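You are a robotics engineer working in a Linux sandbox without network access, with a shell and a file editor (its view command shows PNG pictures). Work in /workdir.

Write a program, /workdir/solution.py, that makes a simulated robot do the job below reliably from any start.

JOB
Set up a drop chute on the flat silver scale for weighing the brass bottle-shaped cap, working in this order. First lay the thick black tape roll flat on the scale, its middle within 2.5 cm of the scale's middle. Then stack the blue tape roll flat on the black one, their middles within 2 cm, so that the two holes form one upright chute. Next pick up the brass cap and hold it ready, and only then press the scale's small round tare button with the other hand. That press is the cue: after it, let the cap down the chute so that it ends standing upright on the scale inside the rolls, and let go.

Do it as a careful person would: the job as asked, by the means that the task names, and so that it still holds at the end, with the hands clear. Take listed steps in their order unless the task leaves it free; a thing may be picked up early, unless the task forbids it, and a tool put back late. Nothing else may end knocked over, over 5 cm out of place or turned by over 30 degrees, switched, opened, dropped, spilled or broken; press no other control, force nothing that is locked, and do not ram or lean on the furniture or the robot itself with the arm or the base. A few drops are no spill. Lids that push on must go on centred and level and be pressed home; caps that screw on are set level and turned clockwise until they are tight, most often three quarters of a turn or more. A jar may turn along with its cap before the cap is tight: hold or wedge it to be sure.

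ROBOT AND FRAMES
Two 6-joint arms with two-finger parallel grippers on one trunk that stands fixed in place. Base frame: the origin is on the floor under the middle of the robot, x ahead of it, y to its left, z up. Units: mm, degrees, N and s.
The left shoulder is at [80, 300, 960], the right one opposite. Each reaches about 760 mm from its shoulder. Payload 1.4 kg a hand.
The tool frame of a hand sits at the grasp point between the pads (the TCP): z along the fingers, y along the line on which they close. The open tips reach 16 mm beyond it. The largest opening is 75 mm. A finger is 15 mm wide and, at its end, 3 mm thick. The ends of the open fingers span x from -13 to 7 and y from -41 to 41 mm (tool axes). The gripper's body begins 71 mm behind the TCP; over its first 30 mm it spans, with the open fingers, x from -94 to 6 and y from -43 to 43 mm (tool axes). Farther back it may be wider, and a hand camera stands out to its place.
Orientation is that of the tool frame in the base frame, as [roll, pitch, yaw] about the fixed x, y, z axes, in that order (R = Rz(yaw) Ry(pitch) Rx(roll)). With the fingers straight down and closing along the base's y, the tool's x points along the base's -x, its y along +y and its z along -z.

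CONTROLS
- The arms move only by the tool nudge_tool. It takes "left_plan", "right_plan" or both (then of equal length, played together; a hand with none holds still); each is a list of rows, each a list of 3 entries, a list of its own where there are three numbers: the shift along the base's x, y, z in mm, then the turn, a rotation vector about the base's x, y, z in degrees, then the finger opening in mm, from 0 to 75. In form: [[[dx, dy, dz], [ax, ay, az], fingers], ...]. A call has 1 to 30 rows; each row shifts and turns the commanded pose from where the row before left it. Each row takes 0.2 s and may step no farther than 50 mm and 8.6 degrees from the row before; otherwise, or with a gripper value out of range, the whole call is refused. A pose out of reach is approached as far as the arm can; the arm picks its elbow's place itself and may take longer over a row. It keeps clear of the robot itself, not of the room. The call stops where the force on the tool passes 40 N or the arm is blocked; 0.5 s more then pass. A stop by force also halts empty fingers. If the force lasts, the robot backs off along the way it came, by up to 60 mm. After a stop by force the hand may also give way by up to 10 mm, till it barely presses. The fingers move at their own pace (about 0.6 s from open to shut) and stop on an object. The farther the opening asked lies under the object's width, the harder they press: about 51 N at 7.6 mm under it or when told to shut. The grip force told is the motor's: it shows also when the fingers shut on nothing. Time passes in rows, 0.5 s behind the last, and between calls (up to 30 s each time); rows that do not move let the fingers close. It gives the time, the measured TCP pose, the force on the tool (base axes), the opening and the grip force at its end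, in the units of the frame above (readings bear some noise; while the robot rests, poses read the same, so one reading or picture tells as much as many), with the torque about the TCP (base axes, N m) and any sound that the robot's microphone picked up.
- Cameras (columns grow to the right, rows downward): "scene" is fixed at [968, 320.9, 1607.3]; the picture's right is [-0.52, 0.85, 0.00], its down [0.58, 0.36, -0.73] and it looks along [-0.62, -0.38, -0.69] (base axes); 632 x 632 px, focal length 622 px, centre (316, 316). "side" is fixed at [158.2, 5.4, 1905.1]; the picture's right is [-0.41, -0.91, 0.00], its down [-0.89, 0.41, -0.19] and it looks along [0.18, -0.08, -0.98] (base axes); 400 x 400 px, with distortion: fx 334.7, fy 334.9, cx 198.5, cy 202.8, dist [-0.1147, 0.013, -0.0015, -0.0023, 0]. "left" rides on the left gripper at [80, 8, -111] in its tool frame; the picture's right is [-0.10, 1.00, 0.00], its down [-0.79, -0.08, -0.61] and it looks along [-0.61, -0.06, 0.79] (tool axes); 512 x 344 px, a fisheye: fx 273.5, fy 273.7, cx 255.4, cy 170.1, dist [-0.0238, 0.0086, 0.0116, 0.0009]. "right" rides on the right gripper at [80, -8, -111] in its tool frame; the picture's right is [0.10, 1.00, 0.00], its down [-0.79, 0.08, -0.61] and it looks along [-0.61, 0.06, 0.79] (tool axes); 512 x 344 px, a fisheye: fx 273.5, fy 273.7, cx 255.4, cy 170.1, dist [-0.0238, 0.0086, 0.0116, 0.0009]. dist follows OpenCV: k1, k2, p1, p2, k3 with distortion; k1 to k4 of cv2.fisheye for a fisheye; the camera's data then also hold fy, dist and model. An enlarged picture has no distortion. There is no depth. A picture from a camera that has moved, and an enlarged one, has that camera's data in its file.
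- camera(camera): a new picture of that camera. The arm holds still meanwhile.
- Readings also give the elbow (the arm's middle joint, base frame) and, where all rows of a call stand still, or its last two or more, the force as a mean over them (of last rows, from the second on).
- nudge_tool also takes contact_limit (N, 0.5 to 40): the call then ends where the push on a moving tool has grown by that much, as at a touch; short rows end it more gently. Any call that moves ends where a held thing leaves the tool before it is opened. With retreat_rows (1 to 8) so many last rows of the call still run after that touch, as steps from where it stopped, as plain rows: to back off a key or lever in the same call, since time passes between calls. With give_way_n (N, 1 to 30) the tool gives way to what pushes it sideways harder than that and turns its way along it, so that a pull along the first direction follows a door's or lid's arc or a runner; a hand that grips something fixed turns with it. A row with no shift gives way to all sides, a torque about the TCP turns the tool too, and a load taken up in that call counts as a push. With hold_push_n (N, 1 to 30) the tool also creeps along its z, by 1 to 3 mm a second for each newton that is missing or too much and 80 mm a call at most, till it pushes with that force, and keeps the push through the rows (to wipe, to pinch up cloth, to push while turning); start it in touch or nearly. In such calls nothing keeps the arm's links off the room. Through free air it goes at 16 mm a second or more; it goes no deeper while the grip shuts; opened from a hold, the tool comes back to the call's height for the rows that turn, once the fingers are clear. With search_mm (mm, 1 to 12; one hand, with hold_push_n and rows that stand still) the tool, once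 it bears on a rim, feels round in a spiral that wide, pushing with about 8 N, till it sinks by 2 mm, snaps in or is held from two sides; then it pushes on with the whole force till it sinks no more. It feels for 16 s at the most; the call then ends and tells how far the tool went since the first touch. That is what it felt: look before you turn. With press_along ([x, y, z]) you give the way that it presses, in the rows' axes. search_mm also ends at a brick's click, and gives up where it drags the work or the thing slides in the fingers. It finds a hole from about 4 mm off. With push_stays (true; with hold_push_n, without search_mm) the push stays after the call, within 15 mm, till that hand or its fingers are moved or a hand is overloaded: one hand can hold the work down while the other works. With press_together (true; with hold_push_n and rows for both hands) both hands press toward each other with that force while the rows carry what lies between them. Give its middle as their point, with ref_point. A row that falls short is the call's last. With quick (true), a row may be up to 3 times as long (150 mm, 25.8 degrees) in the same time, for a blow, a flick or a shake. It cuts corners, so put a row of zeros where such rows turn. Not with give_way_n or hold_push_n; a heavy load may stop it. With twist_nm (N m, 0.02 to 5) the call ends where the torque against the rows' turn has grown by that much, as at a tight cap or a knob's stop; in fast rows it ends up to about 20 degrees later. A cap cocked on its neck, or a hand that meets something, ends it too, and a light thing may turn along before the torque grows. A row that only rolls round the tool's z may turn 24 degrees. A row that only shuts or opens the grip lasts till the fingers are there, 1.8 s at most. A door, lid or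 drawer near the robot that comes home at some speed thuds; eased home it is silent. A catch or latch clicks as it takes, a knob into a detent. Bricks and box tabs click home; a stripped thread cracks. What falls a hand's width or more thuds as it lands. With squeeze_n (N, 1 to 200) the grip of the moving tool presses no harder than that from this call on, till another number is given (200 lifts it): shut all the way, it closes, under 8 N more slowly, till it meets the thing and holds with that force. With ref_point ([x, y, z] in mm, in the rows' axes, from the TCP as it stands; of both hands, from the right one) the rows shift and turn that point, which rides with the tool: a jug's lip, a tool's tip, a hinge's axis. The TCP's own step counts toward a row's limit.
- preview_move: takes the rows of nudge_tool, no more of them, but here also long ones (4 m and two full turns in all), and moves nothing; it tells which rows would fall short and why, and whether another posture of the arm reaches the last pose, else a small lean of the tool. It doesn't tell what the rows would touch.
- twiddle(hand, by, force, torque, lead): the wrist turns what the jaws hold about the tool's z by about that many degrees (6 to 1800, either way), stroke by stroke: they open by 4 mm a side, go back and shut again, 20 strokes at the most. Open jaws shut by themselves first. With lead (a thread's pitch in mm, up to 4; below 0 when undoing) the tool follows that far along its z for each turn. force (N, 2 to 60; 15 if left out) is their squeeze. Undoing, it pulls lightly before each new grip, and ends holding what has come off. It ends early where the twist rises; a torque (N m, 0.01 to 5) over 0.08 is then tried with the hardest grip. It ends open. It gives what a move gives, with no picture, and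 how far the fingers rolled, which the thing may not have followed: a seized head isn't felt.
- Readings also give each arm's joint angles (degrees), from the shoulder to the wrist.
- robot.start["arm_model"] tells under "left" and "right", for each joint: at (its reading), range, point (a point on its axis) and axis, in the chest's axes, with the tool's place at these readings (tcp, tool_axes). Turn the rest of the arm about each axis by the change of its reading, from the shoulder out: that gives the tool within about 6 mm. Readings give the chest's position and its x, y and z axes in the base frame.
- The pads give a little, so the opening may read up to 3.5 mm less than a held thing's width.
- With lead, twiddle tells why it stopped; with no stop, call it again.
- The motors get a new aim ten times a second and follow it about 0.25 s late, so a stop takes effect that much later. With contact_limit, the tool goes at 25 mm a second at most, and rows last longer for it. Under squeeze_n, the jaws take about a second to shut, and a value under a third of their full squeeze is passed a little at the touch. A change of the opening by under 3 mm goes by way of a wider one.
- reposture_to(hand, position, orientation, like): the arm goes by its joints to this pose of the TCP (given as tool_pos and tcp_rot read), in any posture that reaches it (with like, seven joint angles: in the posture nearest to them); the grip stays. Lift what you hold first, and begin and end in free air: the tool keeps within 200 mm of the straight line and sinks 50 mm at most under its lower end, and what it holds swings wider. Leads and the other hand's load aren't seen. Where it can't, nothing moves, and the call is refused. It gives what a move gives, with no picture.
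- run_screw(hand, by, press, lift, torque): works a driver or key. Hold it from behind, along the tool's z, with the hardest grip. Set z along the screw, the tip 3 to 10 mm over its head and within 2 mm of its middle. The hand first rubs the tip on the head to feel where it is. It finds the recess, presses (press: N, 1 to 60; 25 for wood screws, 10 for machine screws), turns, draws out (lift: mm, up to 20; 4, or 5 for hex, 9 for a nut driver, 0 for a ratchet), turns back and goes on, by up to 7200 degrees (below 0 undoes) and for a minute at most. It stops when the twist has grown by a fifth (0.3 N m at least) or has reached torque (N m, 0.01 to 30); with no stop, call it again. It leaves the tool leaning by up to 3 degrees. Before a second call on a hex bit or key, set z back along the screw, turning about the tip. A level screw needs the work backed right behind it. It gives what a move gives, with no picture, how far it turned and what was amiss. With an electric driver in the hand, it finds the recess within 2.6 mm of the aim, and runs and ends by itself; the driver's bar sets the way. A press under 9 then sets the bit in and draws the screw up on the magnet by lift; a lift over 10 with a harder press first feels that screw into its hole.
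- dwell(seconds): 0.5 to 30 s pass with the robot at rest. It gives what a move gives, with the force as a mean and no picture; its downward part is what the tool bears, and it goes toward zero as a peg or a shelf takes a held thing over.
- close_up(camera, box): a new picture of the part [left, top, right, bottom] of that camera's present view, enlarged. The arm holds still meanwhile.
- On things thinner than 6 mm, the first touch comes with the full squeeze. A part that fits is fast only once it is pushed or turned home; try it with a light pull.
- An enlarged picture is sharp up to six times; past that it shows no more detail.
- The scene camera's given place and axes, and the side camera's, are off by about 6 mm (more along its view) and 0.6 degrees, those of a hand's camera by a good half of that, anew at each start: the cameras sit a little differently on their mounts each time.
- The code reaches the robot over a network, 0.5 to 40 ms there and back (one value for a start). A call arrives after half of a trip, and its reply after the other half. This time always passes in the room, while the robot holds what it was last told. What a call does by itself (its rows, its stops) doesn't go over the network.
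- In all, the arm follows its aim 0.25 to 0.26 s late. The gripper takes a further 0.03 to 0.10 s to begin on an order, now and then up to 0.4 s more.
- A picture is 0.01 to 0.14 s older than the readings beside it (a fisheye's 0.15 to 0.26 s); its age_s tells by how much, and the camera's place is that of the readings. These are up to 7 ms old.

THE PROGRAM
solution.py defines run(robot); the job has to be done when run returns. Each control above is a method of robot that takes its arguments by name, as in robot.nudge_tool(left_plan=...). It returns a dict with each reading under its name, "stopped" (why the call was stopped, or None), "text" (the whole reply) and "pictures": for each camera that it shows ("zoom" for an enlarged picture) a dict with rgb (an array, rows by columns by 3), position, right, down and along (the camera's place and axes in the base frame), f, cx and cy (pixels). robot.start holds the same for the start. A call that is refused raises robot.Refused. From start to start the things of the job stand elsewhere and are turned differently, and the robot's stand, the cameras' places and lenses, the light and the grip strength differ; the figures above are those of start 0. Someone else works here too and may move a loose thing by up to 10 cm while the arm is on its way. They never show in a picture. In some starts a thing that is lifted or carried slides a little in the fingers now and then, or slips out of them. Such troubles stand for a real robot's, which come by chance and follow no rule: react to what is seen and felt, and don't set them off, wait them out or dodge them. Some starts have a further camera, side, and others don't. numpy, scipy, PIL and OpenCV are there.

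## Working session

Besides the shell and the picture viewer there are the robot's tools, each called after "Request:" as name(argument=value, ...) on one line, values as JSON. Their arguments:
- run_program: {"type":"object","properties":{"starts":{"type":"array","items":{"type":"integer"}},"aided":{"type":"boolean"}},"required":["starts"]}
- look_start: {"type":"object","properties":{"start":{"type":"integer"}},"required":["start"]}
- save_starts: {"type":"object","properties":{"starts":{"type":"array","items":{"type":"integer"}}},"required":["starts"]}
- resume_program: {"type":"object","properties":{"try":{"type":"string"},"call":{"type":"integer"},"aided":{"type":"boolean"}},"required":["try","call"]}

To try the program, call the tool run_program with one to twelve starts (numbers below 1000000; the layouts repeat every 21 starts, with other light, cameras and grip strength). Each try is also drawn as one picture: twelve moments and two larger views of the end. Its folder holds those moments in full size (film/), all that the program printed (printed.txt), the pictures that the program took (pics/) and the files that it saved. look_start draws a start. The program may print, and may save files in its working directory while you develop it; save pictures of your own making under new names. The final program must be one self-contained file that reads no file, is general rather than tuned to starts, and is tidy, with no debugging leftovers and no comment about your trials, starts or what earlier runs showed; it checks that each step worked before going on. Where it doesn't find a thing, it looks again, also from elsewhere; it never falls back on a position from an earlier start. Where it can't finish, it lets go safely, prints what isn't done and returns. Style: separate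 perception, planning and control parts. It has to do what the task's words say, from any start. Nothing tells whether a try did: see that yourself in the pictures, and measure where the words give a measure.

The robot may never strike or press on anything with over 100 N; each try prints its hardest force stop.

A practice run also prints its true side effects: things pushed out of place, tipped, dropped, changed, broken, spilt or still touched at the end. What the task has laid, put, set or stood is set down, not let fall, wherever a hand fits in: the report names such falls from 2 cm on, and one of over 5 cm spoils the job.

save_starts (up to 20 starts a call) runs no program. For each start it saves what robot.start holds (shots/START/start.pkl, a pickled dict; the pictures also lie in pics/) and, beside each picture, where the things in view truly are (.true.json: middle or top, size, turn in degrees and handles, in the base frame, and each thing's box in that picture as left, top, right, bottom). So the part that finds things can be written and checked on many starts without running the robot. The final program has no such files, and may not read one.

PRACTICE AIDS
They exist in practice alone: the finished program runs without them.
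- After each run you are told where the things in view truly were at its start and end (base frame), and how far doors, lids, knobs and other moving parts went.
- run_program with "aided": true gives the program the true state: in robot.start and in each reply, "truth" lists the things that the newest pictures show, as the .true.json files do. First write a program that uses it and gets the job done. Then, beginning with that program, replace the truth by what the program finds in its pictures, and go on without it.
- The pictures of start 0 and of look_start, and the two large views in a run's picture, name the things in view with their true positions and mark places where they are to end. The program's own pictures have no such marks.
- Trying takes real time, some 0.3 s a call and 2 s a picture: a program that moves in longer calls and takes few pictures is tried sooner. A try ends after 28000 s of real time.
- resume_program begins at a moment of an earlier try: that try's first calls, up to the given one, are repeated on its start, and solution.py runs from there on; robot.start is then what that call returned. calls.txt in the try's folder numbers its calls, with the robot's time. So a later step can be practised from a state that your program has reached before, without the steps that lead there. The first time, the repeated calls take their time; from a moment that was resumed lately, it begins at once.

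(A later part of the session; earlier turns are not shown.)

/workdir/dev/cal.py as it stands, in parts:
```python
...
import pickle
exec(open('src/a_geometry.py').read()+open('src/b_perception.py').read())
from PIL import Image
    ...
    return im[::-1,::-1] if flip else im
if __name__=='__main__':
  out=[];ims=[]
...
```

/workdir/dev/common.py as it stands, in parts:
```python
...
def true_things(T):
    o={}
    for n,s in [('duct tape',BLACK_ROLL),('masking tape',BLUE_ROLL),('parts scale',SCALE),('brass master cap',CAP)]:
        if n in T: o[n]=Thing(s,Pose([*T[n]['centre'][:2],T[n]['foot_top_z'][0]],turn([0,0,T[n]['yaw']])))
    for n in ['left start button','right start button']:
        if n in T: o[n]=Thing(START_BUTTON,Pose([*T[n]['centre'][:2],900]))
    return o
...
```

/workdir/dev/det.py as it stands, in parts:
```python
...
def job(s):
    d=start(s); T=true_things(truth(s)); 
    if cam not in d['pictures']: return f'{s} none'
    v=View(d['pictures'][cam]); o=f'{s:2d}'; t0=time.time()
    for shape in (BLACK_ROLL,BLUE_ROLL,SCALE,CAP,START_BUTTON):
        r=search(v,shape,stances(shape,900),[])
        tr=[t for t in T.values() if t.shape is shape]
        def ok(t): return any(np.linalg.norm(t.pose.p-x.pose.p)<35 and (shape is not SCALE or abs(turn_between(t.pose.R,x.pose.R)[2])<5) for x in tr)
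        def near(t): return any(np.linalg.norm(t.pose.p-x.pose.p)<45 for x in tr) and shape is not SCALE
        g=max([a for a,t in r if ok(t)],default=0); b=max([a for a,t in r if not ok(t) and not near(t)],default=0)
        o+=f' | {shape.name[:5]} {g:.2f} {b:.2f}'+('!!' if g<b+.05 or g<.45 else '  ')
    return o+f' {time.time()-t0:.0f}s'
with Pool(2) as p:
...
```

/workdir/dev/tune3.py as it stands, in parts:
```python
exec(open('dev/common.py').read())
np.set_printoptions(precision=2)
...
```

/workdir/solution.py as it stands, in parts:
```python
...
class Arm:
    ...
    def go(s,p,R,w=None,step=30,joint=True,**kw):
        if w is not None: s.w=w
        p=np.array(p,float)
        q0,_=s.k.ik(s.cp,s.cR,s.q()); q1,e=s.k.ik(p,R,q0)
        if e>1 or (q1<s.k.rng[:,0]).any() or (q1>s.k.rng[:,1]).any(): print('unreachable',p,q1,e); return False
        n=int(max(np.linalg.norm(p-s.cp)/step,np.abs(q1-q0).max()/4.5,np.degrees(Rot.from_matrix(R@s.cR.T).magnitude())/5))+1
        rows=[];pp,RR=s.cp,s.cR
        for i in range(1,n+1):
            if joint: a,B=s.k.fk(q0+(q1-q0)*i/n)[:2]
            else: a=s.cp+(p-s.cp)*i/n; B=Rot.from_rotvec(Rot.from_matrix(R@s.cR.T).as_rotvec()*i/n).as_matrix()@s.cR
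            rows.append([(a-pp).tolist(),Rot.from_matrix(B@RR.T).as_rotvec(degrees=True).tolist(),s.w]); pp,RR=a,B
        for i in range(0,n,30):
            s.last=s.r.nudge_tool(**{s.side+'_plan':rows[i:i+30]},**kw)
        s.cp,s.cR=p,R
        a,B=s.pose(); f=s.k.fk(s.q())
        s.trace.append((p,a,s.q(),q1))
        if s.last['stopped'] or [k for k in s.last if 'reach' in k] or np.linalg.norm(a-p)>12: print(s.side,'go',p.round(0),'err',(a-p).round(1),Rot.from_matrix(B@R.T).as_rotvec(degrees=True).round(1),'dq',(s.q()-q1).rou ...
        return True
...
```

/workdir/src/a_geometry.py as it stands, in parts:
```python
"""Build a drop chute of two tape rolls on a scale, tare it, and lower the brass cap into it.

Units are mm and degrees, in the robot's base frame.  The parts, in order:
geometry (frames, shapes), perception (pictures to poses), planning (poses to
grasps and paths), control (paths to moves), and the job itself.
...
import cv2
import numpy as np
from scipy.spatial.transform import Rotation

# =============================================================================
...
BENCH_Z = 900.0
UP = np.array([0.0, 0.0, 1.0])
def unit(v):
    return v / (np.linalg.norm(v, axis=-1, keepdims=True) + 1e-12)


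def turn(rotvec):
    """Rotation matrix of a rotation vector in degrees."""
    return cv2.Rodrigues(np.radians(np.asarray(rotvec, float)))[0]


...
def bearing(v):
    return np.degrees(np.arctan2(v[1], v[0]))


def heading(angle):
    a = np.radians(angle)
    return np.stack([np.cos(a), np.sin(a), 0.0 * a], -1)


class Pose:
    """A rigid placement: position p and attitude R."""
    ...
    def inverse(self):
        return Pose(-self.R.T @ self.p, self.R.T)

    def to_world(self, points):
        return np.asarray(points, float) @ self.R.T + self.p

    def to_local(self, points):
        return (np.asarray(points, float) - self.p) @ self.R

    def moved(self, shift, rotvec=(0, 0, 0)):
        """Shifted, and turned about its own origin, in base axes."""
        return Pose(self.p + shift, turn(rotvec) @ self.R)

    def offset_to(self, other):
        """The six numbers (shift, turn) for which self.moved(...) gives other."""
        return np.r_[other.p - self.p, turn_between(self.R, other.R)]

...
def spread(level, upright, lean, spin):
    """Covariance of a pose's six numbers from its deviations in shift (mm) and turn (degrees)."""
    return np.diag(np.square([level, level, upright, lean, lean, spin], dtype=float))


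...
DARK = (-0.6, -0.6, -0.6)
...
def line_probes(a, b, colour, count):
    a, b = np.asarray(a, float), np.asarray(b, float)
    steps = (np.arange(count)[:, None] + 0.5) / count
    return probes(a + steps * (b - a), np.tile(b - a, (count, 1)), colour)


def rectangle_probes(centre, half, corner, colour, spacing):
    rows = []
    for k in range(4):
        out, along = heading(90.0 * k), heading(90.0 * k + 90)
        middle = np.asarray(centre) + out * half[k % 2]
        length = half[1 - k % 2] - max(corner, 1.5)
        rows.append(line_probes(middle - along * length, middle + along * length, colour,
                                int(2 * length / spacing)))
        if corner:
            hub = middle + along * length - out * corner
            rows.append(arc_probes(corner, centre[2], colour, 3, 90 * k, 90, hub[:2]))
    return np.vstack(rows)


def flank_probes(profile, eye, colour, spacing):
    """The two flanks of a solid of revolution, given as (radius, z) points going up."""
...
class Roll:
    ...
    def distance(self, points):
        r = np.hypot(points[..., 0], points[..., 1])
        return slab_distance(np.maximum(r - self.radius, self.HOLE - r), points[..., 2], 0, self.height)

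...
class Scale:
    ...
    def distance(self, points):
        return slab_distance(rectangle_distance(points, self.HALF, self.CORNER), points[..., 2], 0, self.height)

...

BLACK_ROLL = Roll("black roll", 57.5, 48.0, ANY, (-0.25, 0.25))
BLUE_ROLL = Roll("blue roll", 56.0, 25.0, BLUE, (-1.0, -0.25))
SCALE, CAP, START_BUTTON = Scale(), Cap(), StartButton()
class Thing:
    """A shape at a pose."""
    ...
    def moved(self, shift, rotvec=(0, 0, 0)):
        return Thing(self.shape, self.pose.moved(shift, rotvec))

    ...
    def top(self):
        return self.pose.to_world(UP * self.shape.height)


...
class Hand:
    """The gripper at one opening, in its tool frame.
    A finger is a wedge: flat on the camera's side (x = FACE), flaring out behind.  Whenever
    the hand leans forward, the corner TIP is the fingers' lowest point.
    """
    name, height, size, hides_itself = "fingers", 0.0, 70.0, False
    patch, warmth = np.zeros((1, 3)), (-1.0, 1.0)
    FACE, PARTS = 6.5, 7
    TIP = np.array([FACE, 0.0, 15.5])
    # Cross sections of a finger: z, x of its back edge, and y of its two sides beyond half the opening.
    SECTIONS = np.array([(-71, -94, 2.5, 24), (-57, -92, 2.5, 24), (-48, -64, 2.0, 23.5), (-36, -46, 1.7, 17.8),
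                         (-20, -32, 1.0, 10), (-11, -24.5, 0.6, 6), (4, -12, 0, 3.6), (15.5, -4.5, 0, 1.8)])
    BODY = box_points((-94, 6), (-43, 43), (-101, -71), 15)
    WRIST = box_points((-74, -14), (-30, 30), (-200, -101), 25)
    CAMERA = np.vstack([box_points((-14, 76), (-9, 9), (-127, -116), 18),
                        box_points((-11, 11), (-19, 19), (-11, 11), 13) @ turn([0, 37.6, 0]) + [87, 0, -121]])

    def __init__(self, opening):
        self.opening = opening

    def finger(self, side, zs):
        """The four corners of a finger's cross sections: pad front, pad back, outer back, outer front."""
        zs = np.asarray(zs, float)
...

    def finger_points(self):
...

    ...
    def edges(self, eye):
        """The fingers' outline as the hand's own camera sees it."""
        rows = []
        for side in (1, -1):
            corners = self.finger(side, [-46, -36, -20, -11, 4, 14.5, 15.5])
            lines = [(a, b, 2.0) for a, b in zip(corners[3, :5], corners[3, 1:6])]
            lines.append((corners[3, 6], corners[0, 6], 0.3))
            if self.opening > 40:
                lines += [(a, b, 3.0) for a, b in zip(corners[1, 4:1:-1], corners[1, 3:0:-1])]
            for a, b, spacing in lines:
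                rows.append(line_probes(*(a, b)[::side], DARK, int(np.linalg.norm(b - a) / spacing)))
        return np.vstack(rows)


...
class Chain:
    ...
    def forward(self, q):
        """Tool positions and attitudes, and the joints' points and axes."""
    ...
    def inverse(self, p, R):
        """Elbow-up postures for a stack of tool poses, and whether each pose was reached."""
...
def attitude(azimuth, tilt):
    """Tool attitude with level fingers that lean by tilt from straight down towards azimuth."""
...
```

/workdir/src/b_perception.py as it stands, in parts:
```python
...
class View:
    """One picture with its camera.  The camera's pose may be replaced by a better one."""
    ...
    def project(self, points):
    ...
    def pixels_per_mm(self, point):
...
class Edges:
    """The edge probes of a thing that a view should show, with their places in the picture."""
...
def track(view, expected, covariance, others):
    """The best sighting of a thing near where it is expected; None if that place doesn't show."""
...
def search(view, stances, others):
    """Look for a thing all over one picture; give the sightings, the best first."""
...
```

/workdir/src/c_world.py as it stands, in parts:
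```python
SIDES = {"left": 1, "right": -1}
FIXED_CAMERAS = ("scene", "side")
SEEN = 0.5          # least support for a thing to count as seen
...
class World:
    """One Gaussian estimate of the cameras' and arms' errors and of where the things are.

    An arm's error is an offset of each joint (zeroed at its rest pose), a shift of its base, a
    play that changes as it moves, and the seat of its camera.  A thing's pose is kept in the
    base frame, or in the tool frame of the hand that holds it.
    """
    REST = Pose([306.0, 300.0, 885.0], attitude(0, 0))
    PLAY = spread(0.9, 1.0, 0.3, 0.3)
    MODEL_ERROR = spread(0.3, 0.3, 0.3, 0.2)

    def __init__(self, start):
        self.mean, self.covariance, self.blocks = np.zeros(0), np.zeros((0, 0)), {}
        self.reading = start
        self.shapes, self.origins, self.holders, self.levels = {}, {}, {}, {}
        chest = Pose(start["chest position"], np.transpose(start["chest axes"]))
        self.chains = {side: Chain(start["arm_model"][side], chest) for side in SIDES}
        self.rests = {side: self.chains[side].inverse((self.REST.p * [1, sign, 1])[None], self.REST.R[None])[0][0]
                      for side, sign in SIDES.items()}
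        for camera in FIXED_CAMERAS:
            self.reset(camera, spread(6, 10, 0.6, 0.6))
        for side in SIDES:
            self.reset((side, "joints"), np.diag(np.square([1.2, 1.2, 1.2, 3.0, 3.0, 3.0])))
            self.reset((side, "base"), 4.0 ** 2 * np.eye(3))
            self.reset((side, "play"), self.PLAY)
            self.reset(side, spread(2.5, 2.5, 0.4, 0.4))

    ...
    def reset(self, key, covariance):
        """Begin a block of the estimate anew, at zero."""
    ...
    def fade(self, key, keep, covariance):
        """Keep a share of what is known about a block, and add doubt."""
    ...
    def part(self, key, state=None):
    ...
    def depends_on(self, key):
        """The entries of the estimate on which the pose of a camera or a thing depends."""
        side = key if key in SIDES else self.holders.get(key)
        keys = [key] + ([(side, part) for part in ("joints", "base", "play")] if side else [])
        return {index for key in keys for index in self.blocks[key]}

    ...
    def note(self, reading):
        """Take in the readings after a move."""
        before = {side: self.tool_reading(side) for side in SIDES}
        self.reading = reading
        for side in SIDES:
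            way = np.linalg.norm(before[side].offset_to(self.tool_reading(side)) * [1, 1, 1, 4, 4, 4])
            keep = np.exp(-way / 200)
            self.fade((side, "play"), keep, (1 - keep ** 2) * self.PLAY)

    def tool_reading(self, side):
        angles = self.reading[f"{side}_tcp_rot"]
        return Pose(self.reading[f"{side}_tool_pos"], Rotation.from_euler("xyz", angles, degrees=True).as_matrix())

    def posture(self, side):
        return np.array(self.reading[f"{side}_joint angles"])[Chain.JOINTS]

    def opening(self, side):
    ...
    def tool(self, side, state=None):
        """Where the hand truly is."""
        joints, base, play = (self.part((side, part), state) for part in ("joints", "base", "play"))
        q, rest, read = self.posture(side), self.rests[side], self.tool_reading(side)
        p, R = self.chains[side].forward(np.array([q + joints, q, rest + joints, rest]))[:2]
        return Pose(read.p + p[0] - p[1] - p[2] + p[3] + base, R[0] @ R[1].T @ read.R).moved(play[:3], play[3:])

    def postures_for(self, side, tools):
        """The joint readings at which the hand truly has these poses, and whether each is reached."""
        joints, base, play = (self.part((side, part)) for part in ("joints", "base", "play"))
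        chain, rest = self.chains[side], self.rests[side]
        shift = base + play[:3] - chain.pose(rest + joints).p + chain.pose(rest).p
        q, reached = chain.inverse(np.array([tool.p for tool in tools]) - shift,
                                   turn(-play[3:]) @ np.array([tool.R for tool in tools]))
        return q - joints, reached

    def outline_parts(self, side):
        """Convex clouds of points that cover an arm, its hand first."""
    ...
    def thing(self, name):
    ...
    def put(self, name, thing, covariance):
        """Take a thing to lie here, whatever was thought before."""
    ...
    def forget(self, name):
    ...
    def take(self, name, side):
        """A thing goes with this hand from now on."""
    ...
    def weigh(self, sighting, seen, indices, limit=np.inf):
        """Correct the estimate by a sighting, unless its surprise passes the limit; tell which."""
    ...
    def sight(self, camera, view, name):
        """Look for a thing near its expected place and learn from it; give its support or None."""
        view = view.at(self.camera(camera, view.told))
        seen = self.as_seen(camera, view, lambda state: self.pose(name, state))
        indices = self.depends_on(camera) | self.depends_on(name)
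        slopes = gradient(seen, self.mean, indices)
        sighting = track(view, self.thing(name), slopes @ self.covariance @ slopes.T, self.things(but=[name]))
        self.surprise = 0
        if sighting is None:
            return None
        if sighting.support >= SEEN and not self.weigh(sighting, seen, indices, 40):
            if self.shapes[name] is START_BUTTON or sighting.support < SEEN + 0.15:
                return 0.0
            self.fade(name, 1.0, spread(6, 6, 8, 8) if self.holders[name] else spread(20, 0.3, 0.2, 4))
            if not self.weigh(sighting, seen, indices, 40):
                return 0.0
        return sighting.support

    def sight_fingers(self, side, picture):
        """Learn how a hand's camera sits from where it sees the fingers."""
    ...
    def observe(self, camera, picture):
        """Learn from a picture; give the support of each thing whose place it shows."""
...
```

```bash
cd /workdir; python - <<'E'
p='src/a_geometry.py'; s=open(p).read()
a=s.index("            corners = self.finger(side, [-46"); b=s.index("        return np.vstack(rows)\n\n\ndef axis_turns")
s=s[:a]+'''            pad_front, pad_back, _, outer = self.finger(side, [-46, -36, -20, -11, 4, 15.5])
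            lines = [(outer[k], outer[k + 1], count) for k, count in enumerate([5, 8, 5, 8, 6])]
            lines.append((outer[5], pad_front[5], 6))
            if self.opening > 40:
                lines += [(pad_back[k + 1], pad_back[k], count) for k, count in [(2, 5), (3, 8), (4, 6)]]
            rows += [line_probes(*(a, b)[::side], DARK, count) for a, b, count in lines]
'''+s[b:]
open(p,'w').write(s)
E
python dev/tune3.py
```

```text
mean [ 0.72 -0.11 -1.82 -0.02 -0.25  0.02  7.86] std [2.67 1.56 2.64 0.16 0.14 0.1  0.49] 6.003313674633963
1.0192028747521658 0.655622033872261 8562
[[ 2.    1.7   0.28 -0.21 -0.69 -0.06]
 [22.57 17.51 10.64  7.01  4.35  2.11]]
mean [-0.11 -0.13  0.31 -0.01  0.05  0.01  9.22] std [2.75 1.57 2.85 0.16 0.1  0.11 0.54] 6.369545237850725
0.5752864720312129 0.5712725787802522 8592
[[ 2.    1.7   0.24 -0.23 -0.71 -0.07]
 [22.5  17.48 10.65  7.02  4.4   2.15]]
mean [-0.14 -0.13  0.31 -0.01  0.06  0.01  9.23] std [2.76 1.57 2.87 0.16 0.1  0.11 0.53] 6.339603135669441
0.5681396085233885 0.5680378357961334 8590
[[ 2.    1.7   0.24 -0.23 -0.71 -0.07]
 [22.5  17.47 10.65  7.02  4.41  2.16]]
```

```bash
cd /workdir; python - <<'E'
p='src/a_geometry.py'; s=open(p).read()
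a=s.index('    SECTIONS = np.array('); b=s.index('    BODY = box_points')
s=s[:a]+'''    SECTIONS = np.array([(-71, -94, 2.5, 24), (-57, -92, 2.5, 24), (-48, -64, 2.0, 22.5), (-36, -46, 1.5, 17.5),
                         (-20, -32, 0.2, 10.6), (-11, -24.5, -0.2, 7), (4, -12, -0.7, 4.4), (15.5, -4.5, -0.1, 2.2)])
'''+s[b:]
s=s.replace("import numpy as np\n","import numpy as np\nfrom scipy.spatial import cKDTree\n")
open(p,'w').write(s)
p='src/c_world.py'; s=open(p).read()
s=s.replace('''            self.reset((side, "base"), 4.0 ** 2 * np.eye(3))''','''            self.reset((side, "ends"), np.diag(np.square([4.0, 4.0, 4.0, 2.0, 2.0, 2.0])))''')
s=s.replace('("joints", "base", "play")','self.ARM_ERRORS').replace("joints, base, play =","joints, ends, play =")
s=s.replace('''        return Pose(read.p + p[0] - p[1] - p[2] + p[3] + base, R[0] @ R[1].T @ read.R).moved(play[:3], play[3:])''',
'''        tool = Pose(read.p + p[0] - p[1] - p[2] + p[3] + ends[:3], R[0] @ R[1].T @ read.R)
        return tool.moved(play[:3], play[3:]) @ Pose(ends[3:])''')
s=s.replace("shift = base + play[:3]","shift = ends[:3] + play[:3]")
s=s.replace("np.array([tool.p for tool in tools]) - shift","np.array([tool.to_world(-ends[3:]) for tool in tools]) - shift")
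s=s.replace('''    PLAY = spread''','''    ARM_ERRORS = ("joints", "ends", "play")
    PLAY = spread''')
s=s.replace("a shift of its base, a\n    play","a shift at either end, a\n    play")
s=s.replace('''            self.fade((side, "play"), keep, (1 - keep ** 2) * self.PLAY)
''','''            self.fade((side, "play"), keep, (1 - keep ** 2) * self.PLAY)
            if self.load(side):
                self.fade(self.load(side), 1.0, (1 - keep) * spread(2, 2, 3, 3))
''')
s=s.replace('''        if sighting.support >= SEEN and not self.weigh(sighting, seen, indices, 40):''','''        if sighting.support < SEEN:
            return sighting.support if Edges(view, self.thing(name), self.things(but=[name])).share > 0.45 else None
        if not self.weigh(sighting, seen, indices, 40):''')
open(p,'w').write(s)
E
cat > src/d_planning.py <<'E'
# =============================================================================
# Planning
# =============================================================================

WORK_HALF_WIDTH = 610.0     # other equipment stands farther out to the sides


class Setback(Exception):
    """A step has not worked.  The job goes on from a fresh look."""


class Grips:
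    """The ways to take a thing or to touch a spot: tool poses in its frame, all facing along +x.

    The hand comes straight down by rise, with the fingers at the given opening.
    """

    def __init__(self, poses, opening, rise, widths=None):
        self.poses, self.opening, self.rise, self.widths = poses, opening, rise, widths


def with_tip_at(tip, tilt):
    R = attitude(0, tilt)
    return Pose(np.asarray(tip) - R @ Hand.TIP, R)


def wall_pinches(roll):
    """One finger inside a roll and one outside, as deep as the pads fit against the curved wall."""
    poses = []
    for tilt, side in itertools.product(range(20, 71, 5), (1, -1)):
        slope, ahead = np.tan(np.radians(tilt)), 11 * np.cos(np.radians(tilt))
        depth = min(roll.height - 7, (34 - ahead) / slope, 30)
        tip = [(depth * slope - ahead) / 2, side * (roll.HOLE + roll.radius - 2) / 2, roll.height - depth]
        poses.append(with_tip_at(tip, tilt))
    return Grips(poses, 46, 50, (14, 27))


def neck_pinches():
    """The cap by its neck: nothing lower stays above the chute's rim."""
    return Grips([with_tip_at([1 + (tilt - 40) / 6, 0, 66.5], tilt) for tilt in range(30, 81, 5)], 40, 45, (9, 24))


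def fingertip_touches():
    """The shut fingers with their lowest point on the spot."""
    poses, corners = [], np.array([Hand.TIP, Hand.TIP - [11, 0, 0]])
    for tilt, roll in itertools.product(range(20, 71, 5), (0, 40, -40, 80, -80)):
        R = attitude(0, tilt) @ turn([0, 0, roll])
        share = np.clip(0.5 - 1.2 * R[2, 0], 0, 1)
        poses.append(Pose(-R @ (share * corners[0] + (1 - share) * corners[1]), R))
    return Grips(poses, 0, 40)


GRIPS = {BLACK_ROLL: wall_pinches(BLACK_ROLL), BLUE_ROLL: wall_pinches(BLUE_ROLL), CAP: neck_pinches()}
TOUCHES = fingertip_touches()


def facing(pose):
    """The azimuth towards which a hand at this pose faces."""
    return bearing(pose.R[:, 1]) - 90


def axis_frame(pose):
    """The frame of a round thing, without the turn about its own axis."""
    return Pose(pose.p, turn(unit(np.cross(UP, pose.R[:, 2])) * pose.lean))


class Planner:
    """Chooses poses and paths for one hand, among the things and the other arm as they stand now."""

    def __init__(self, world, side):
        self.world, self.side, self.chain = world, side, world.chains[side]

    def other_arm(self):
        other = next(side for side in SIDES if side != self.side)
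        parts = self.world.outline_parts(other)
        links = [np.linspace(part[:8], part[8:], 8).reshape(-1, 3) for part in parts[Hand.PARTS + 2:]]
        return cKDTree(np.vstack(parts[:Hand.PARTS + 2] + links))

    def rooms(self, tools, q, opening, but=(), load=None):
        """Free room (mm) at each pose, between each part of the hand and each obstacle.

        Near the fingertips, whose place is known best, less room counts as enough.
        """
        p, R = np.array([tool.p for tool in tools]), np.array([tool.R for tool in tools])
        fingers = Hand(opening).finger_points()
        clouds = [(fingers, np.interp(fingers[:, 2], [-50, -10], [0, 8])),
                  (np.vstack([Hand.BODY, Hand.WRIST, Hand.CAMERA]), 0.0)]
        if load is not None:
            clouds.append((load, 0.0))
        things, rooms, coarse = self.world.things(but), [], []
        for cloud, allowance in clouds:
            points = cloud @ R.transpose(0, 2, 1) + p[:, None]
            rooms += [(thing.distance(points) + allowance).min(1) for thing in things]
            rooms.append((points[..., 2] - BENCH_Z + allowance).min(1))
            rooms.append(WORK_HALF_WIDTH - np.abs(points[..., 1]).max(1))
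            coarse.append(points[:, ::5])
        joints = self.chain.forward(q)[2]
        forearm = np.linspace(joints[:, 2], joints[:, 4], 6, axis=1)
        other = self.other_arm()
        rooms.append(other.query(np.concatenate(coarse, 1), distance_upper_bound=150)[0].min(1) - 40)
        rooms.append(other.query(forearm, distance_upper_bound=200)[0].min(1) - 70)
        return np.transpose(rooms)

    def costs(self, tools, opening, rise, but=()):
        """How tight each pose and the one rise above it are, for the joints and for room."""
        costs = np.zeros(len(tools))
        for lift in (0.0, rise):
            alive = np.flatnonzero(np.isfinite(costs))
            if len(alive):
                q, reached = self.world.postures_for(self.side, [tools[k].moved(lift * UP) for k in alive])
                slack = np.where(reached, self.chain.slack(q), -1)
                costs[alive] += np.where(slack > 2, np.exp(-slack / 4) + 0.02 * ((q[:, 4] - 90) / 45) ** 2, np.inf)
        alive = np.flatnonzero(np.isfinite(costs))
        for lift in (0.0, rise / 3) if len(alive) else ():
            lifted = [tools[k].moved(lift * UP) for k in alive]
            rooms = self.rooms(lifted, self.world.postures_for(self.side, lifted)[0], opening, but)
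            costs[alive] += np.where(rooms.min(1) > 4, np.exp(-np.maximum(rooms, 0) / 6).sum(1), np.inf)
        return costs

    def options(self, frame, poses, opening, rise, but=()):
        """For each of these poses in a frame: the cost and the tool pose at its best azimuth."""
        azimuths = bearing(frame.p - self.chain.shoulder) + np.arange(-70, 71, 7)
        tools = [frame @ Pose([0, 0, 0], turn(azimuth * UP)) @ pose for pose in poses for azimuth in azimuths]
        costs = self.costs(tools, opening, rise, but).reshape(len(poses), -1)
        return costs.min(1), [tools[k * len(azimuths) + best] for k, best in enumerate(costs.argmin(1))]

    def pick(self, name, spot, rise):
        """The cost and tool pose of the best grip on a thing that also serves to set it on a spot."""
        grips = GRIPS[self.world.shapes[name]]
        costs, tools = self.options(axis_frame(self.world.pose(name)), grips.poses, grips.opening, grips.rise, [name])
        costs += self.options(Pose(spot), grips.poses, grips.opening, rise, [name])[0]
        costs += [0.05 * ((180 - pose.lean - 35) / 30) ** 2 for pose in grips.poses]
        return costs.min(), tools[costs.argmin()]

    def place(self, spot, rise):
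        """The azimuth at which the hand best sets its load upright on a spot."""
        name = self.world.load(self.side)
        costs, tools = self.options(Pose(spot), [self.grip()], GRIPS[self.world.shapes[name]].opening, rise, [name])
        if not np.isfinite(costs[0]):
            raise Setback(f"no room to set the {name} down as it is held")
        return facing(tools[0])

    def grip(self, azimuth=0.0):
        """The hand's pose in the frame of its load, were the load upright and the hand facing azimuth."""
        grip = self.world.pose(self.world.load(self.side)).inverse() @ self.world.tool(self.side)
        return Pose([0, 0, 0], turn((azimuth - facing(grip)) * UP)) @ grip

    def touch(self, point):
        """The cost and tool pose of the best way to put the fingertips on a point."""
        costs, tools = self.options(Pose(point), TOUCHES.poses, TOUCHES.opening, TOUCHES.rise)
        costs += [0.05 * ((180 - pose.lean - 35) / 30) ** 2 + 0.15 * abs(pose.R[2, 1]) for pose in TOUCHES.poses]
        return costs.min(), tools[costs.argmin()]

    def swing(self, start, goal):
        """Close-set poses from start to goal, going round the shoulder as the arm does."""
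        pivot = Pose(self.chain.shoulder)
        start, goal = pivot.inverse() @ start, pivot.inverse() @ goal
        angle = bearing(goal.p) - bearing(start.p)
        rest = start.offset_to(Pose([0, 0, 0], turn(-angle * UP)) @ goal)
        count = int(max(np.linalg.norm(goal.p - start.p) / 10, abs(angle), np.linalg.norm(rest[3:]) / 2)) + 1
        return [pivot @ Pose([0, 0, 0], turn(s * angle * UP)) @ start.moved(s * rest[:3], s * rest[3:])
                for s in np.linspace(0, 1, count + 1)]

    def route(self, goal, opening):
        """The lowest path from here to goal that leaves good room, else the one that leaves the most."""
        start, name = self.world.tool(self.side), self.world.load(self.side)
        load = start.to_local(self.world.pose(name).to_world(self.world.shapes[name].hull)) if name else None
        best = (0.0, None)
        for rise, draw_in in itertools.product((None, 0, 25, 50, 80, 120, 170), (0, 60)):
            stops = [start, goal]
            if rise is not None:
                level = max(start.p[2], goal.p[2]) + rise
                stops[1:1] = [end.moved((level - end.p[2]) * UP
                                        + draw_in * heading(bearing(self.chain.shoulder - end.p))) for end in stops]
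            path = [pose for a, b in zip(stops, stops[1:]) for pose in self.swing(a, b)]
            q, reached = self.world.postures_for(self.side, path)
            slack = self.chain.slack(q)
            if reached.all() and slack.min() > min(slack[0], slack[-1], 2) - 1:
                rooms = self.rooms(path, q, opening, [name], load)
                way = [np.linalg.norm([pose.p - end.p for pose in path], axis=1)[:, None] for end in (start, goal)]
                wanted = np.minimum(np.minimum(rooms[0] + 0.2 * way[0], rooms[-1] + 0.2 * way[1]), 25) - 2
                merit = 20 + (rooms - wanted).min()
                if merit >= 20:
                    return path
                if merit > best[0]:
                    best = (merit, path)
        if best[1] is None:
            raise Setback(f"no free way for the {self.side} hand")
        return best[1]


E
cat > src/e_control.py <<'E'
# =============================================================================
# Control
# =============================================================================

class Arm:
    """Moves one hand to true poses, and passes every reading on to the world."""
    MM_PER_DEGREE = 5.0

    def __init__(self, robot, world, side):
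        self.robot, self.world, self.side = robot, world, side
        self.planner = Planner(world, side)
        self.opening = 75.0

    @property
    def tool(self):
        return self.world.tool(self.side)

    def send(self, steps, **options):
        """Run steps of six numbers each; give the reason why the robot stopped short, if it did."""
        for first in range(0, len(steps), 30):
            rows = [[list(step[:3]), list(step[3:]), self.opening] for step in np.array(steps[first:first + 30]).tolist()]
            reply = self.robot.nudge_tool(**{f"{self.side}_plan": rows}, **options)
            self.world.note(reply)
            if reply["stopped"]:
                return reply["stopped"]
        return None

    def steps_along(self, path, stride):
        """Steps that ease into and out of a path of true poses, followed by a rest."""
        p, R = self.world.chains[self.side].forward(self.world.postures_for(self.side, path)[0])[:2]
        poses = [Pose(*pose) for pose in zip(p, R)]
        legs = np.array([a.offset_to(b) for a, b in zip(poses, poses[1:])])
        ends = np.cumsum(np.maximum(np.linalg.norm(legs[:, :3], axis=1),
                                    self.MM_PER_DEGREE * np.linalg.norm(legs[:, 3:], axis=1)) + 1e-6)
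        for count in itertools.count(1):
            paces = np.minimum(np.minimum(np.arange(1, count + 1), np.arange(count, 0, -1)), 3) * stride / 3
            if paces.sum() >= ends[-1]:
                break
        marks = np.interp(np.cumsum(paces) * ends[-1] / paces.sum(), np.r_[0, ends], np.arange(len(poses)))
        stops = [poses[0]]
        for mark in marks:
            k = min(int(mark), len(legs) - 1)
            stops.append(poses[k].moved(*((mark - k) * legs[k]).reshape(2, 3)))
        return [a.offset_to(b) for a, b in zip(stops, stops[1:])] + [np.zeros(6)] * 2

    def follow(self, path, stride):
        stopped = self.send(self.steps_along(path, stride))
        if stopped:
            raise Setback(f"the {self.side} hand was stopped: {stopped}")

    def move(self, goal, stride=15.0):
        """Go a short, direct way."""
        self.follow(self.planner.swing(self.tool, goal), stride)

    def settle(self, goal, tolerance):
        """The soft joints leave the hand off its aim: make up for what is missing."""
        for _ in range(4):
            miss = self.tool.offset_to(goal)
            if np.linalg.norm(miss[:3]) < tolerance and np.linalg.norm(miss[3:]) < tolerance:
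                return
            self.move(goal)

    def travel(self, goal):
        """Go to a pose by a free way."""
        self.follow(self.planner.route(goal, self.world.opening(self.side)), 24 if self.world.load(self.side) else 33)
        self.settle(goal, 5.0)

    def set_fingers(self, opening):
        if opening != self.opening:
            self.opening = float(opening)
            self.send([np.zeros(6)] * 3)


class Eyes:
    """Takes pictures, and finds the things in them."""

    def __init__(self, robot, world):
        self.robot, self.world = robot, world
        self.fixed = [camera for camera in FIXED_CAMERAS if camera in robot.start["pictures"]]
        self.lenses = {camera: View(robot.start["pictures"][camera]) for camera in self.fixed}

    def picture(self, camera):
        return self.robot.camera(camera=camera)["pictures"][camera]

    def close_up(self, camera, view, point, radius):
        """An enlarged picture of what lies within radius of a point of a view."""
        half = np.clip(radius * view.pixels_per_mm(point), view.size.max() / 12, view.size.min() / 2)
        middle = np.clip(view.project(point), half, view.size - half)
        box = np.r_[np.ceil(middle - half), np.floor(middle + half)]
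        return self.robot.close_up(camera=camera, box=[int(side) for side in box])["pictures"]["zoom"]

    def look(self, camera):
        return self.world.observe(camera, self.picture(camera))

    def look_closely(self, camera, point, radius):
        lens = self.lenses[camera]
        view = lens.at(self.world.camera(camera, lens.told))
        return self.world.observe(camera, self.close_up(camera, view, point, radius))

    def stances(self, shape):
        """How a thing may rest, as far as its outline tells: on the bench, or on what the job has built."""
        turns = {SCALE: range(0, 180, 6), START_BUTTON: range(0, 90, 15)}.get(shape, [0])
        return [Thing(shape, Pose(BENCH_Z * UP, turn(angle * UP))) for angle in turns]

    def find(self, name, shape, camera, picture):
        """Search a picture for a thing and check the likely places enlarged; tell whether it is found."""
        self.world.forget(name)
        view, others = self.world.view(camera, picture), self.world.things()
        likely = [sighting.thing for sighting in search(view, self.stances(shape), others) if sighting.support > 0.4]
        while likely:
            here = [thing for thing in likely if np.linalg.norm(thing.middle - likely[0].middle) < 25]
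            likely = [thing for thing in likely if thing not in here]
            zoom = self.world.view(camera, self.close_up(camera, view, here[0].middle, shape.size + 25))
            sightings = [track(zoom, thing, spread(3, 3, 1, 2), others) for thing in here]
            best = max(filter(None, sightings), key=lambda sighting: sighting.support, default=None)
            if best and best.support > SEEN + 0.1:
                pose = best.thing.pose
                self.world.put(name, Thing(shape, Pose([*pose.p[:2], BENCH_Z], turn(bearing(pose.R[:, 0]) * UP))),
                               spread(25, 0.2, 0.1, 4))
                self.world.sight(camera, zoom, name)
                return True
        return False


E
cat > src/f_job.py <<'E'
# =============================================================================
# The job
# =============================================================================

BLACK, BLUE_NAME, WEIGHER, BRASS = BLACK_ROLL.name, BLUE_ROLL.name, SCALE.name, CAP.name
SHAPES = {shape.name: shape for shape in (BLACK_ROLL, BLUE_ROLL, SCALE, CAP)}


class Job:
    def __init__(self, robot):
        self.robot, self.world = robot, World(robot.start)
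        self.eyes = Eyes(robot, self.world)
        self.arms = {side: Arm(robot, self.world, side) for side in SIDES}

    def park(self, side):
        sign = SIDES[side]
        self.arms[side].travel(Pose([290, sign * 370, 1085], attitude(-sign * 12, 30)))

    def prepare(self):
        pictures = self.robot.start["pictures"]
        for name, shape in [*SHAPES.items(), ("start button 1", START_BUTTON), ("start button 2", START_BUTTON)]:
            for camera in self.eyes.fixed:
                if self.eyes.find(name, shape, camera, pictures[camera]):
                    break
        for camera in self.eyes.fixed:
            self.world.observe(camera, pictures[camera])
        for side, arm in self.arms.items():
            self.world.sight_fingers(side, pictures[side])
            if arm.tool.p[2] < BENCH_Z + 100:
                arm.move(arm.tool.moved((BENCH_Z + 110 - arm.tool.p[2]) * UP), 33)
            self.park(side)
            picture = self.eyes.picture(side)
            self.world.sight_fingers(side, picture)
            self.world.observe(side, picture)

    def check(self, side, *names):
        self.eyes.look("scene")
        self.eyes.look(side)

    def pick_up(self, name, spot, rise):
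        plans = {side: arm.planner.pick(name, spot, rise) for side, arm in self.arms.items()}
        side = min(plans, key=lambda side: plans[side][0])
        cost, tool = plans[side]
        if not np.isfinite(cost):
            raise Setback(f"no grip on the {name}")
        arm, grips = self.arms[side], GRIPS[SHAPES[name]]
        grip = self.world.pose(name).inverse() @ tool
        arm.set_fingers(grips.opening)
        arm.travel(tool.moved(grips.rise * UP))
        self.check(side, name)
        for height in (20, 0):
            goal = (self.world.pose(name) @ grip).moved(height * UP)
            arm.move(goal)
            arm.settle(goal, 2.0)
            self.eyes.look(side)
        arm.settle(self.world.pose(name) @ grip, 1.5)
        arm.set_fingers(0)
        if not grips.widths[0] < self.world.opening(side) < grips.widths[1]:
            raise Setback(f"the fingers missed the {name}")
        self.world.take(name, side)
        arm.move(arm.tool.moved(40 * UP))
        self.check(side, name)
        return arm

    def set_down(self, arm, spot, rise):
        name = self.world.load(arm.side)
        azimuth = arm.planner.place(spot(), rise)

        def above(height):
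            return Pose(spot() + height * UP) @ arm.planner.grip(azimuth)

        arm.travel(above(rise))
        self.check(arm.side, name)
        arm.settle(above(rise), 2.5)
        arm.move(above(10))
        arm.settle(above(10), 2.0)
        self.check(arm.side, name)
        arm.move(above(-3), 6)
        pose = self.world.pose(name)
        arm.set_fingers(GRIPS[SHAPES[name]].opening)
        self.world.put(name, Thing(SHAPES[name], Pose([*pose.p[:2], spot()[2]])), spread(4, 0.3, 0.2, 0.1))
        arm.move(arm.tool.moved(45 * UP))
        self.check(arm.side, name)
        self.park(arm.side)

    def press_tare(self, arm):
        def button():
            return self.world.pose(WEIGHER).to_world(SCALE.BUTTON)

        cost, tool = arm.planner.touch(button())
        if not np.isfinite(cost):
            raise Setback("no way to the tare button")
        touch = Pose(tool.p - button(), tool.R)
        arm.set_fingers(0)
        arm.travel(touch.moved(button() + TOUCHES.rise * UP))
        self.check(arm.side, WEIGHER)
        for height in (15, 6):
            goal = touch.moved(button() + height * UP)
            arm.move(goal)
            arm.settle(goal, 1.5)
            self.eyes.look(arm.side)
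        for depth in (0, 2, 4, 6, 8):
            arm.send([np.array([0, 0, -6.0 if depth == 0 else -2.0, 0, 0, 0]), np.zeros(6), np.zeros(6)])
        arm.move(touch.moved(button() + TOUCHES.rise * UP))
        self.eyes.look(arm.side)
        self.park(arm.side)

    def do(self):
        self.prepare()
        for name, base in ((BLACK, WEIGHER), (BLUE_NAME, BLACK)):
            def spot():
                return self.world.thing(base).top
            self.set_down(self.pick_up(name, spot(), 30), spot, 30)

        def chute():
            return np.r_[self.world.pose(BLUE_NAME).p[:2], self.world.thing(WEIGHER).top[2]]
        self.eyes.look_closely("scene", self.world.thing(WEIGHER).top, 130)
        arm = self.pick_up(BRASS, chute(), 90)
        self.press_tare(next(other for other in self.arms.values() if other is not arm))
        self.eyes.look_closely("scene", self.world.thing(WEIGHER).top, 130)
        self.set_down(arm, chute, 90)
        self.eyes.look_closely("scene", self.world.thing(WEIGHER).top, 130)


def run(robot):
    Job(robot).do()
E
cat > dev/hook.py <<'E'


# ---- development instrumentation
import pickle as _pickle, time as _time, traceback as _tb
from PIL import Image as _Image
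_LOG = []; _N = [0]; _TRUTH = {}; _SNAP = []
_NAMES = {'black roll': 'duct tape', 'blue roll': 'masking tape', 'scale': 'parts scale', 'brass cap': 'brass master cap'}
def _f(v, n=1): return '[' + ' '.join(f'{x:.{n}f}' for x in np.ravel(v)) + ']'
def _log(*a): _LOG.append(f'{_N[0]:3d} ' + ' '.join(str(x) for x in a))
class _Robot:
    def __init__(s, r): s.r = r; s.start = r.start; s.Refused = r.Refused; s.last = r.start; s.truth(r.start)
    def truth(s, reply):
        for t in reply.get('truth') or []: _TRUTH[t['name']] = t
    def __getattr__(s, name):
        def call(**k):
            reply = getattr(s.r, name)(**k); _N[0] += 1; s.truth(reply)
            if name == 'nudge_tool':
                side = 'left' if 'left_plan' in k else 'right'; rows = k[side + '_plan']
                d = np.sum([r[0] for r in rows], 0); moved = np.array(reply[side + '_tool_pos']) - s.last[side + '_tool_pos']
                extra = {a: b for a, b in reply.items() if not a.startswith(('left_', 'right_', 'chest', 'left joints', 'right joints')) and a not in ('t', 'text', 'truth', 'pictures') and b}
                _log(f't{reply["t"]:.0f}', side[0], len(rows), 'cmd', _f(d), 'lag', _f(moved - d), 'F', _f(reply[side + '_wrist_force'], 0), 'w', rows[0][2], reply[side + '_width'], {a: b for a, b in k.items() if 'plan' not in a} or '', extra or '')
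                s.last = reply
            return reply
        return call
def _draw(view, things, z, flip):
    rgb = view.rgb.copy(); rgb[view.hidden > 0, 1] += .06
    im = cv2.resize((np.clip(rgb, 0, 1) ** .8 * 255).astype(np.uint8), None, fx=z, fy=z, interpolation=cv2.INTER_CUBIC)
    for t in things:
        for p in Edges(view, t, [x for x in things if x is not t]).pixels:
            cv2.circle(im, tuple(int(v) for v in np.round(((p + .5) * z - .5) * 8)), 7, (255, 0, 255), -1, cv2.LINE_AA, 3)
    return np.ascontiguousarray(im[::-1, ::-1]) if flip else im
_observe = World.observe
def _obs(self, camera, picture, *a, **k):
    before = {side: self.tool(side) for side in SIDES}; was = {n: self.thing(n).middle for n in self.shapes}
    _SNAP.append((_N[0], camera, _pickle.dumps({a: b for a, b in self.__dict__.items() if a in ('mean', 'covariance', 'blocks', 'holders')}), {n: (p.p, p.R) for n, p in self.origins.items()}, list(self.shapes), {a: b for a, b in self.reading.items() if a not in ('pictures', 'text')}, dict(_TRUTH)))
    r = _observe(self, camera, picture, *a, **k); o = ''
    for n in self.shapes:
        if n in r or self.holders[n]:
            o += f' {n[:3] if n in _NAMES else "b" + n[-1]}:' + (f'{r[n]:.2f}' if n in r else '-')
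            t = self.thing(n)
            if n in was and np.linalg.norm(t.middle - was[n]) > 3: o += '>' + _f(t.middle - was[n], 0)
            T = _TRUTH.get(_NAMES.get(n))
            if T and (self.holders[n] or np.linalg.norm(t.middle - T['centre']) > 5): o += f'e{_f(t.middle - T["centre"], 0)}lean{t.pose.lean:.0f}/{T["tilt"]}'
    _log('LOOK', camera, '' if picture.get('model') or picture['f'] < 900 and camera == 'scene' else 'zoom', o, 'corr ' + _f(before[camera].offset_to(self.tool(camera))) if camera in SIDES else '')
    _Image.fromarray(_draw(self.view(camera, picture), self.things(), 2, camera in SIDES)).save(f'o{_N[0]:03d}_{camera}.jpg', quality=80)
    return r
World.observe = _obs
def _wrap(cls, name, show=lambda r: ''):
    inner = getattr(cls, name)
    def outer(self, *a, **k):
        t0 = _time.time(); args = [getattr(x, 'side', x) for x in a if isinstance(x, (str, Arm))]
        if cls is Job: _log('==', name, *args)
        try: r = inner(self, *a, **k)
        except Exception as e:
            _log('!!', name, *args, repr(e)); raise
        if cls is not Job: _log('--', name, getattr(self, 'side', ''), *args, show(r), f'{_time.time() - t0:.1f}s')
        return r
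    setattr(cls, name, outer)
def _tool(r): return f'cost {r[0]:.2f} at {_f(r[1].p, 0)} az {bearing(r[1].R[:, 2]):.0f} tilt {180 - r[1].lean:.0f} roll {np.degrees(np.arcsin(r[1].R[2, 1])):.0f}'
for _n in [n for n in vars(Job) if not n.startswith('_') and n in 'prepare pick_up set_down press_tare park recover survey locate stand_up put_aside relay hold_ready'.split()]: _wrap(Job, _n)
_wrap(Planner, 'pick', _tool); _wrap(Planner, 'touch', _tool); _wrap(Planner, 'place', str); _wrap(Eyes, 'find', str)
_run = run
def run(robot):
    t0 = _time.time()
    try: _run(_Robot(robot))
    except Exception: _LOG.append(_tb.format_exc()); print(_tb.format_exc()[-700:])
    finally:
        open('log.txt', 'w').write('\n'.join(_LOG) + '\n'); _pickle.dump(_SNAP, open('snap.pkl', 'wb'))
        print('calls', _N[0], 'real', round(_time.time() - t0), 'setbacks', sum('!!' in l for l in _LOG))
E
cat > dev/build.sh <<'E'
#!/bin/bash
cd /workdir; cat src/*.py > solution.py; [ "$1" = final ] || cat dev/hook.py >> solution.py; python -c "
import ast;ast.parse(open('/workdir/solution.py').read());exec(open('/workdir/solution.py').read())" && wc -l solution.py
E
chmod +x dev/build.sh; dev/build.sh
cat > dev/plan.py <<'E'
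exec(open('dev/common.py').read())
from multiprocessing import Pool
def setup(s):
    d=start(s); W=World(d); T=true_things(truth(s))
    for n,t in T.items(): W.put(t.shape.name if t.shape is not START_BUTTON else n,t,spread(1,1,1,1))
    for side,sg in SIDES.items(): teleport(W,side,Pose([290,sg*370,1085],attitude(-sg*12,30)))
    return W
def teleport(W,side,pose):
    q,ok=W.postures_for(side,[pose]); r=dict(W.reading); r[side+'_tool_pos']=pose.p; r[side+'_tcp_rot']=Rotation.from_matrix(pose.R).as_euler('xyz',degrees=True); r[side+'_joint angles']=np.insert(q[0],2,0); W.reading=r
def f(r): return f'{r[0]:.2f} t{180-r[1].lean:.0f} a{bearing(r[1].R[:,2]):.0f}'+(f' r{np.degrees(np.arcsin(r[1].R[2,1])):.0f}' if abs(r[1].R[2,1])>.1 else '')
def job(s):
    W=setup(s); o=f'{s:2d}'; t0=time.time(); P={side:Planner(W,side) for side in SIDES}
    for n,b in (('black roll','scale'),('blue roll','black roll')):
        spot=W.thing(b).top; o+=' | '+' ; '.join(f(P[x].pick(n,spot,30)) for x in SIDES); W.put(n,Thing(W.shapes[n],Pose(spot)),spread(1,1,1,1))
    o+=' | '+' ; '.join(f(P[x].pick('brass cap',W.thing('scale').top,90)) for x in SIDES)
    o+=' | '+' ; '.join(f(P[x].touch(W.pose('scale').to_world(SCALE.BUTTON))) for x in SIDES)
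    return o.replace('inf t20 ','-').replace('inf t30 ','-')+f' {time.time()-t0:.0f}s'
if __name__=='__main__':
  with Pool(2) as p:
    for o in p.imap(job,range(21)): print(o,flush=True)
E
python dev/plan.py
```

```text
1395 solution.py
 0 | 0.02 t45 a-19 ; 0.04 t50 a43 | -a-125 ; 0.12 t35 a-11 | 0.08 t50 a-16 ; 0.85 t75 a23 | 0.20 t45 a-41 ; 0.23 t40 a-8 3s
 1 | 0.02 t45 a-3 ; -a-24 | 0.47 t55 a-45 ; 0.14 t45 a10 | 0.10 t55 a-15 ; -a-34 | 0.20 t45 a-27 ; 0.19 t40 a36 2s
 2 | 0.03 t50 a-12 ; 0.03 t50 a57 | -a-123 ; 0.13 t35 a-7 | 0.12 t60 a-16 ; 0.84 t75 a36 | 0.22 t50 a-37 ; 0.19 t40 a26 2s
 3 | 0.02 t45 a25 ; -a-12 | 0.15 t45 a-61 ; 0.17 t45 a13 | 0.04 t40 a-0 ; -a-18 | 0.20 t45 a-21 ; 0.29 t55 a25 2s
 4 | 0.03 t50 a0 ; 0.13 t60 a78 | -a-121 ; 0.13 t40 a-2 | 0.09 t55 a-19 ; 0.41 t70 a15 | 0.21 t45 a-33 ; 0.19 t40 a27 2s
 5 | 0.02 t45 a-9 ; 0.05 t55 a59 | 0.18 t50 a-68 ; 0.13 t40 a6 | 0.14 t60 a-16 ; -a-37 | 0.20 t45 a-30 ; 0.19 t40 a35 2s
 6 | 0.02 t45 a18 ; -a-6 | 0.13 t40 a-61 ; 0.18 t50 a18 | 0.05 t45 a15 ; -a-16 | 0.32 t50 a47 ; 0.22 t50 a58 2s
 7 | 0.02 t50 a3 ; -a-21 | -a-116 ; 0.37 t50 a16 | 0.13 t60 a2 ; -a-26 | 0.20 t45 a-24 ; 0.33 t55 a23 2s
 8 | 0.02 t50 a-10 ; -a-20 | -a-128 ; 0.13 t40 a2 | 0.20 t65 a-27 ; -a-40 | -a-105 ; 0.25 t50 a56 2s
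 9 | 0.02 t45 a3 ; -a-14 | 0.19 t50 a-52 ; 0.52 t55 a16 | 0.08 t50 a7 ; -a-22 | 0.19 t40 a-22 ; 0.24 t50 a44 2s
10 | 0.05 t55 a-13 ; 0.04 t50 a60 | -a-122 ; 0.13 t40 a-4 | 0.18 t65 a-15 ; 0.61 t75 a39 | 0.26 t55 a-33 ; 0.19 t40 a24 2s
11 | 0.02 t50 a-20 ; 0.04 t55 a47 | -a-122 ; 0.13 t35 a-7 | 0.21 t65 a-11 ; -a-35 | 0.20 t45 a-42 ; 0.19 t40 a24 2s
12 | 0.02 t45 a3 ; -a-12 | 0.18 t50 a-32 ; 0.16 t45 a17 | 0.09 t55 a-9 ; -a-31 | 0.20 t40 a-23 ; 0.25 t50 a32 2s
13 | 0.02 t45 a3 ; -a-15 | 0.81 t55 a-39 ; 0.13 t35 a8 | 0.13 t60 a-14 ; -a-35 | 0.19 t40 a-39 ; 0.22 t40 a20 2s
14 | 0.04 t50 a-18 ; 0.54 t65 a33 | -a-126 ; 0.13 t40 a-1 | 0.14 t60 a-26 ; 0.11 t55 a19 | 0.21 t45 a-41 ; 0.19 t40 a22 2s
15 | 0.09 t55 a-23 ; 0.02 t50 a43 | -a-126 ; 0.13 t35 a-9 | 0.26 t65 a-30 ; 0.13 t60 a10 | 0.28 t55 a-44 ; 0.19 t40 a14 2s
16 | 0.02 t50 a-18 ; -a-28 | -a-129 ; 0.12 t35 a-13 | 0.20 t65 a-27 ; 0.58 t65 a47 | 0.20 t45 a-42 ; 0.20 t40 a29 2s
17 | 0.02 t45 a-5 ; 0.04 t50 a45 | -a-124 ; 0.13 t35 a5 | 0.19 t65 a-29 ; 0.89 t70 a36 | 0.21 t45 a-35 ; 0.19 t40 a35 2s
18 | 0.02 t50 a7 ; -a-19 | -a-126 ; 0.21 t50 a-8 | 0.66 t70 a-7 ; -a-34 | 0.36 t55 a1 ; 0.20 t45 a32 2s
19 | 0.02 t45 a17 ; -a-4 | 0.13 t35 a-51 ; 0.25 t50 a27 | 0.04 t40 a7 ; -a-18 | 0.20 t45 a-23 ; 0.19 t40 a43 2s
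20 | 0.02 t45 a-11 ; 0.03 t50 a59 | -a-120 ; 0.12 t35 a2 | 0.09 t55 a-19 ; 0.94 t75 a13 | 0.21 t45 a-38 ; 0.19 t40 a31 2s
```

Request:
run_program(starts=[4], aided=true)

```text
start 4: the program ran to its end; ended at 181 s after 137 calls; force stops 0; side effects: none; picture: runs/007_start4/film.png
truly, at the start (base frame, mm): duct tape middle [427.0, 258.0, 924.0], turned -176.0 degrees; parts scale middle [529.0, -50.0, 909.0], turned -90.0 degrees; masking tape middle [511.0, -257.0, 912.0], turned -122.0 degrees; brass master cap middle [618.0, 110.0, 939.0], turned -40.0 degrees; parts scale tare button middle [443.0, -105.0, 919.0], slid to -0.0 (shut 0.0, open 2.0); right start button middle [685.0, -255.0, 962.0], slid to -0.0 (shut 0.0, open 4.0); left start button middle [685.0, 255.0, 962.0], slid to -0.0 (shut 0.0, open 4.0); pocket tray middle [718.0, -460.0, 915.0], turned -93.0 degrees
truly, at the end (base frame, mm): duct tape middle [528.0, -51.0, 942.0], turned 156.0 degrees; parts scale middle [529.0, -50.0, 909.0], turned -90.0 degrees; masking tape middle [529.0, -50.0, 978.0], turned -103.0 degrees; brass master cap middle [528.0, -49.0, 957.0], turned -58.0 degrees; parts scale tare button middle [443.0, -105.0, 919.0], slid to -0.0 (shut 0.0, open 2.0); ring lift switch middle [410.0, 690.0, 987.0], turned to 0.0 degrees (shut 0.0, open 60.0); gauge plunger middle [445.0, -740.0, 1152.0], slid to -0.0 (shut 0.0, open 32.0); left start button middle [685.0, 255.0, 962.0], slid to -0.0 (shut 0.0, open 4.0); right start button middle [685.0, -255.0, 962.0], slid to -0.0 (shut 0.0, open 4.0); red light switch middle [410.0, 790.0, 987.0], turned to 60.0 degrees (shut 0.0, open 60.0)
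truly, parts that move: parts scale tare button slides from 0 (shut) to 2 (open) mm: -0 at the start, -0 to 0.6 on the way, -0 at the end; right start button slides from 0 (shut) to 4 (open) mm: -0 at the start, -0 to -0 on the way, -0 at the end; left start button slides from 0 (shut) to 4 (open) mm: -0 at the start, -0 to -0 on the way, -0 at the end; ring lift switch turns from 0 (shut) to 60 (open) degrees: 0 at the start, 0 to 0 on the way, 0 at the end; gauge plunger slides from 0 (shut) to 32 (open) mm: -0 at the start, -0 to -0 on the way, -0 at the end; count button slides from 0 (shut) to 4 (open) mm: -0 at the start, -0 to -0 on the way, -0 at the end; park button slides from 0 (shut) to 4 (open) mm: -0 at the start, -0 to -0 on the way, -0 at the end; red light switch turns from 0 (shut) to 60 (open) degrees: 60 at the start, 60 to 60 on the way, 60 at the end
calls 137 real 187 setbacks 0
```

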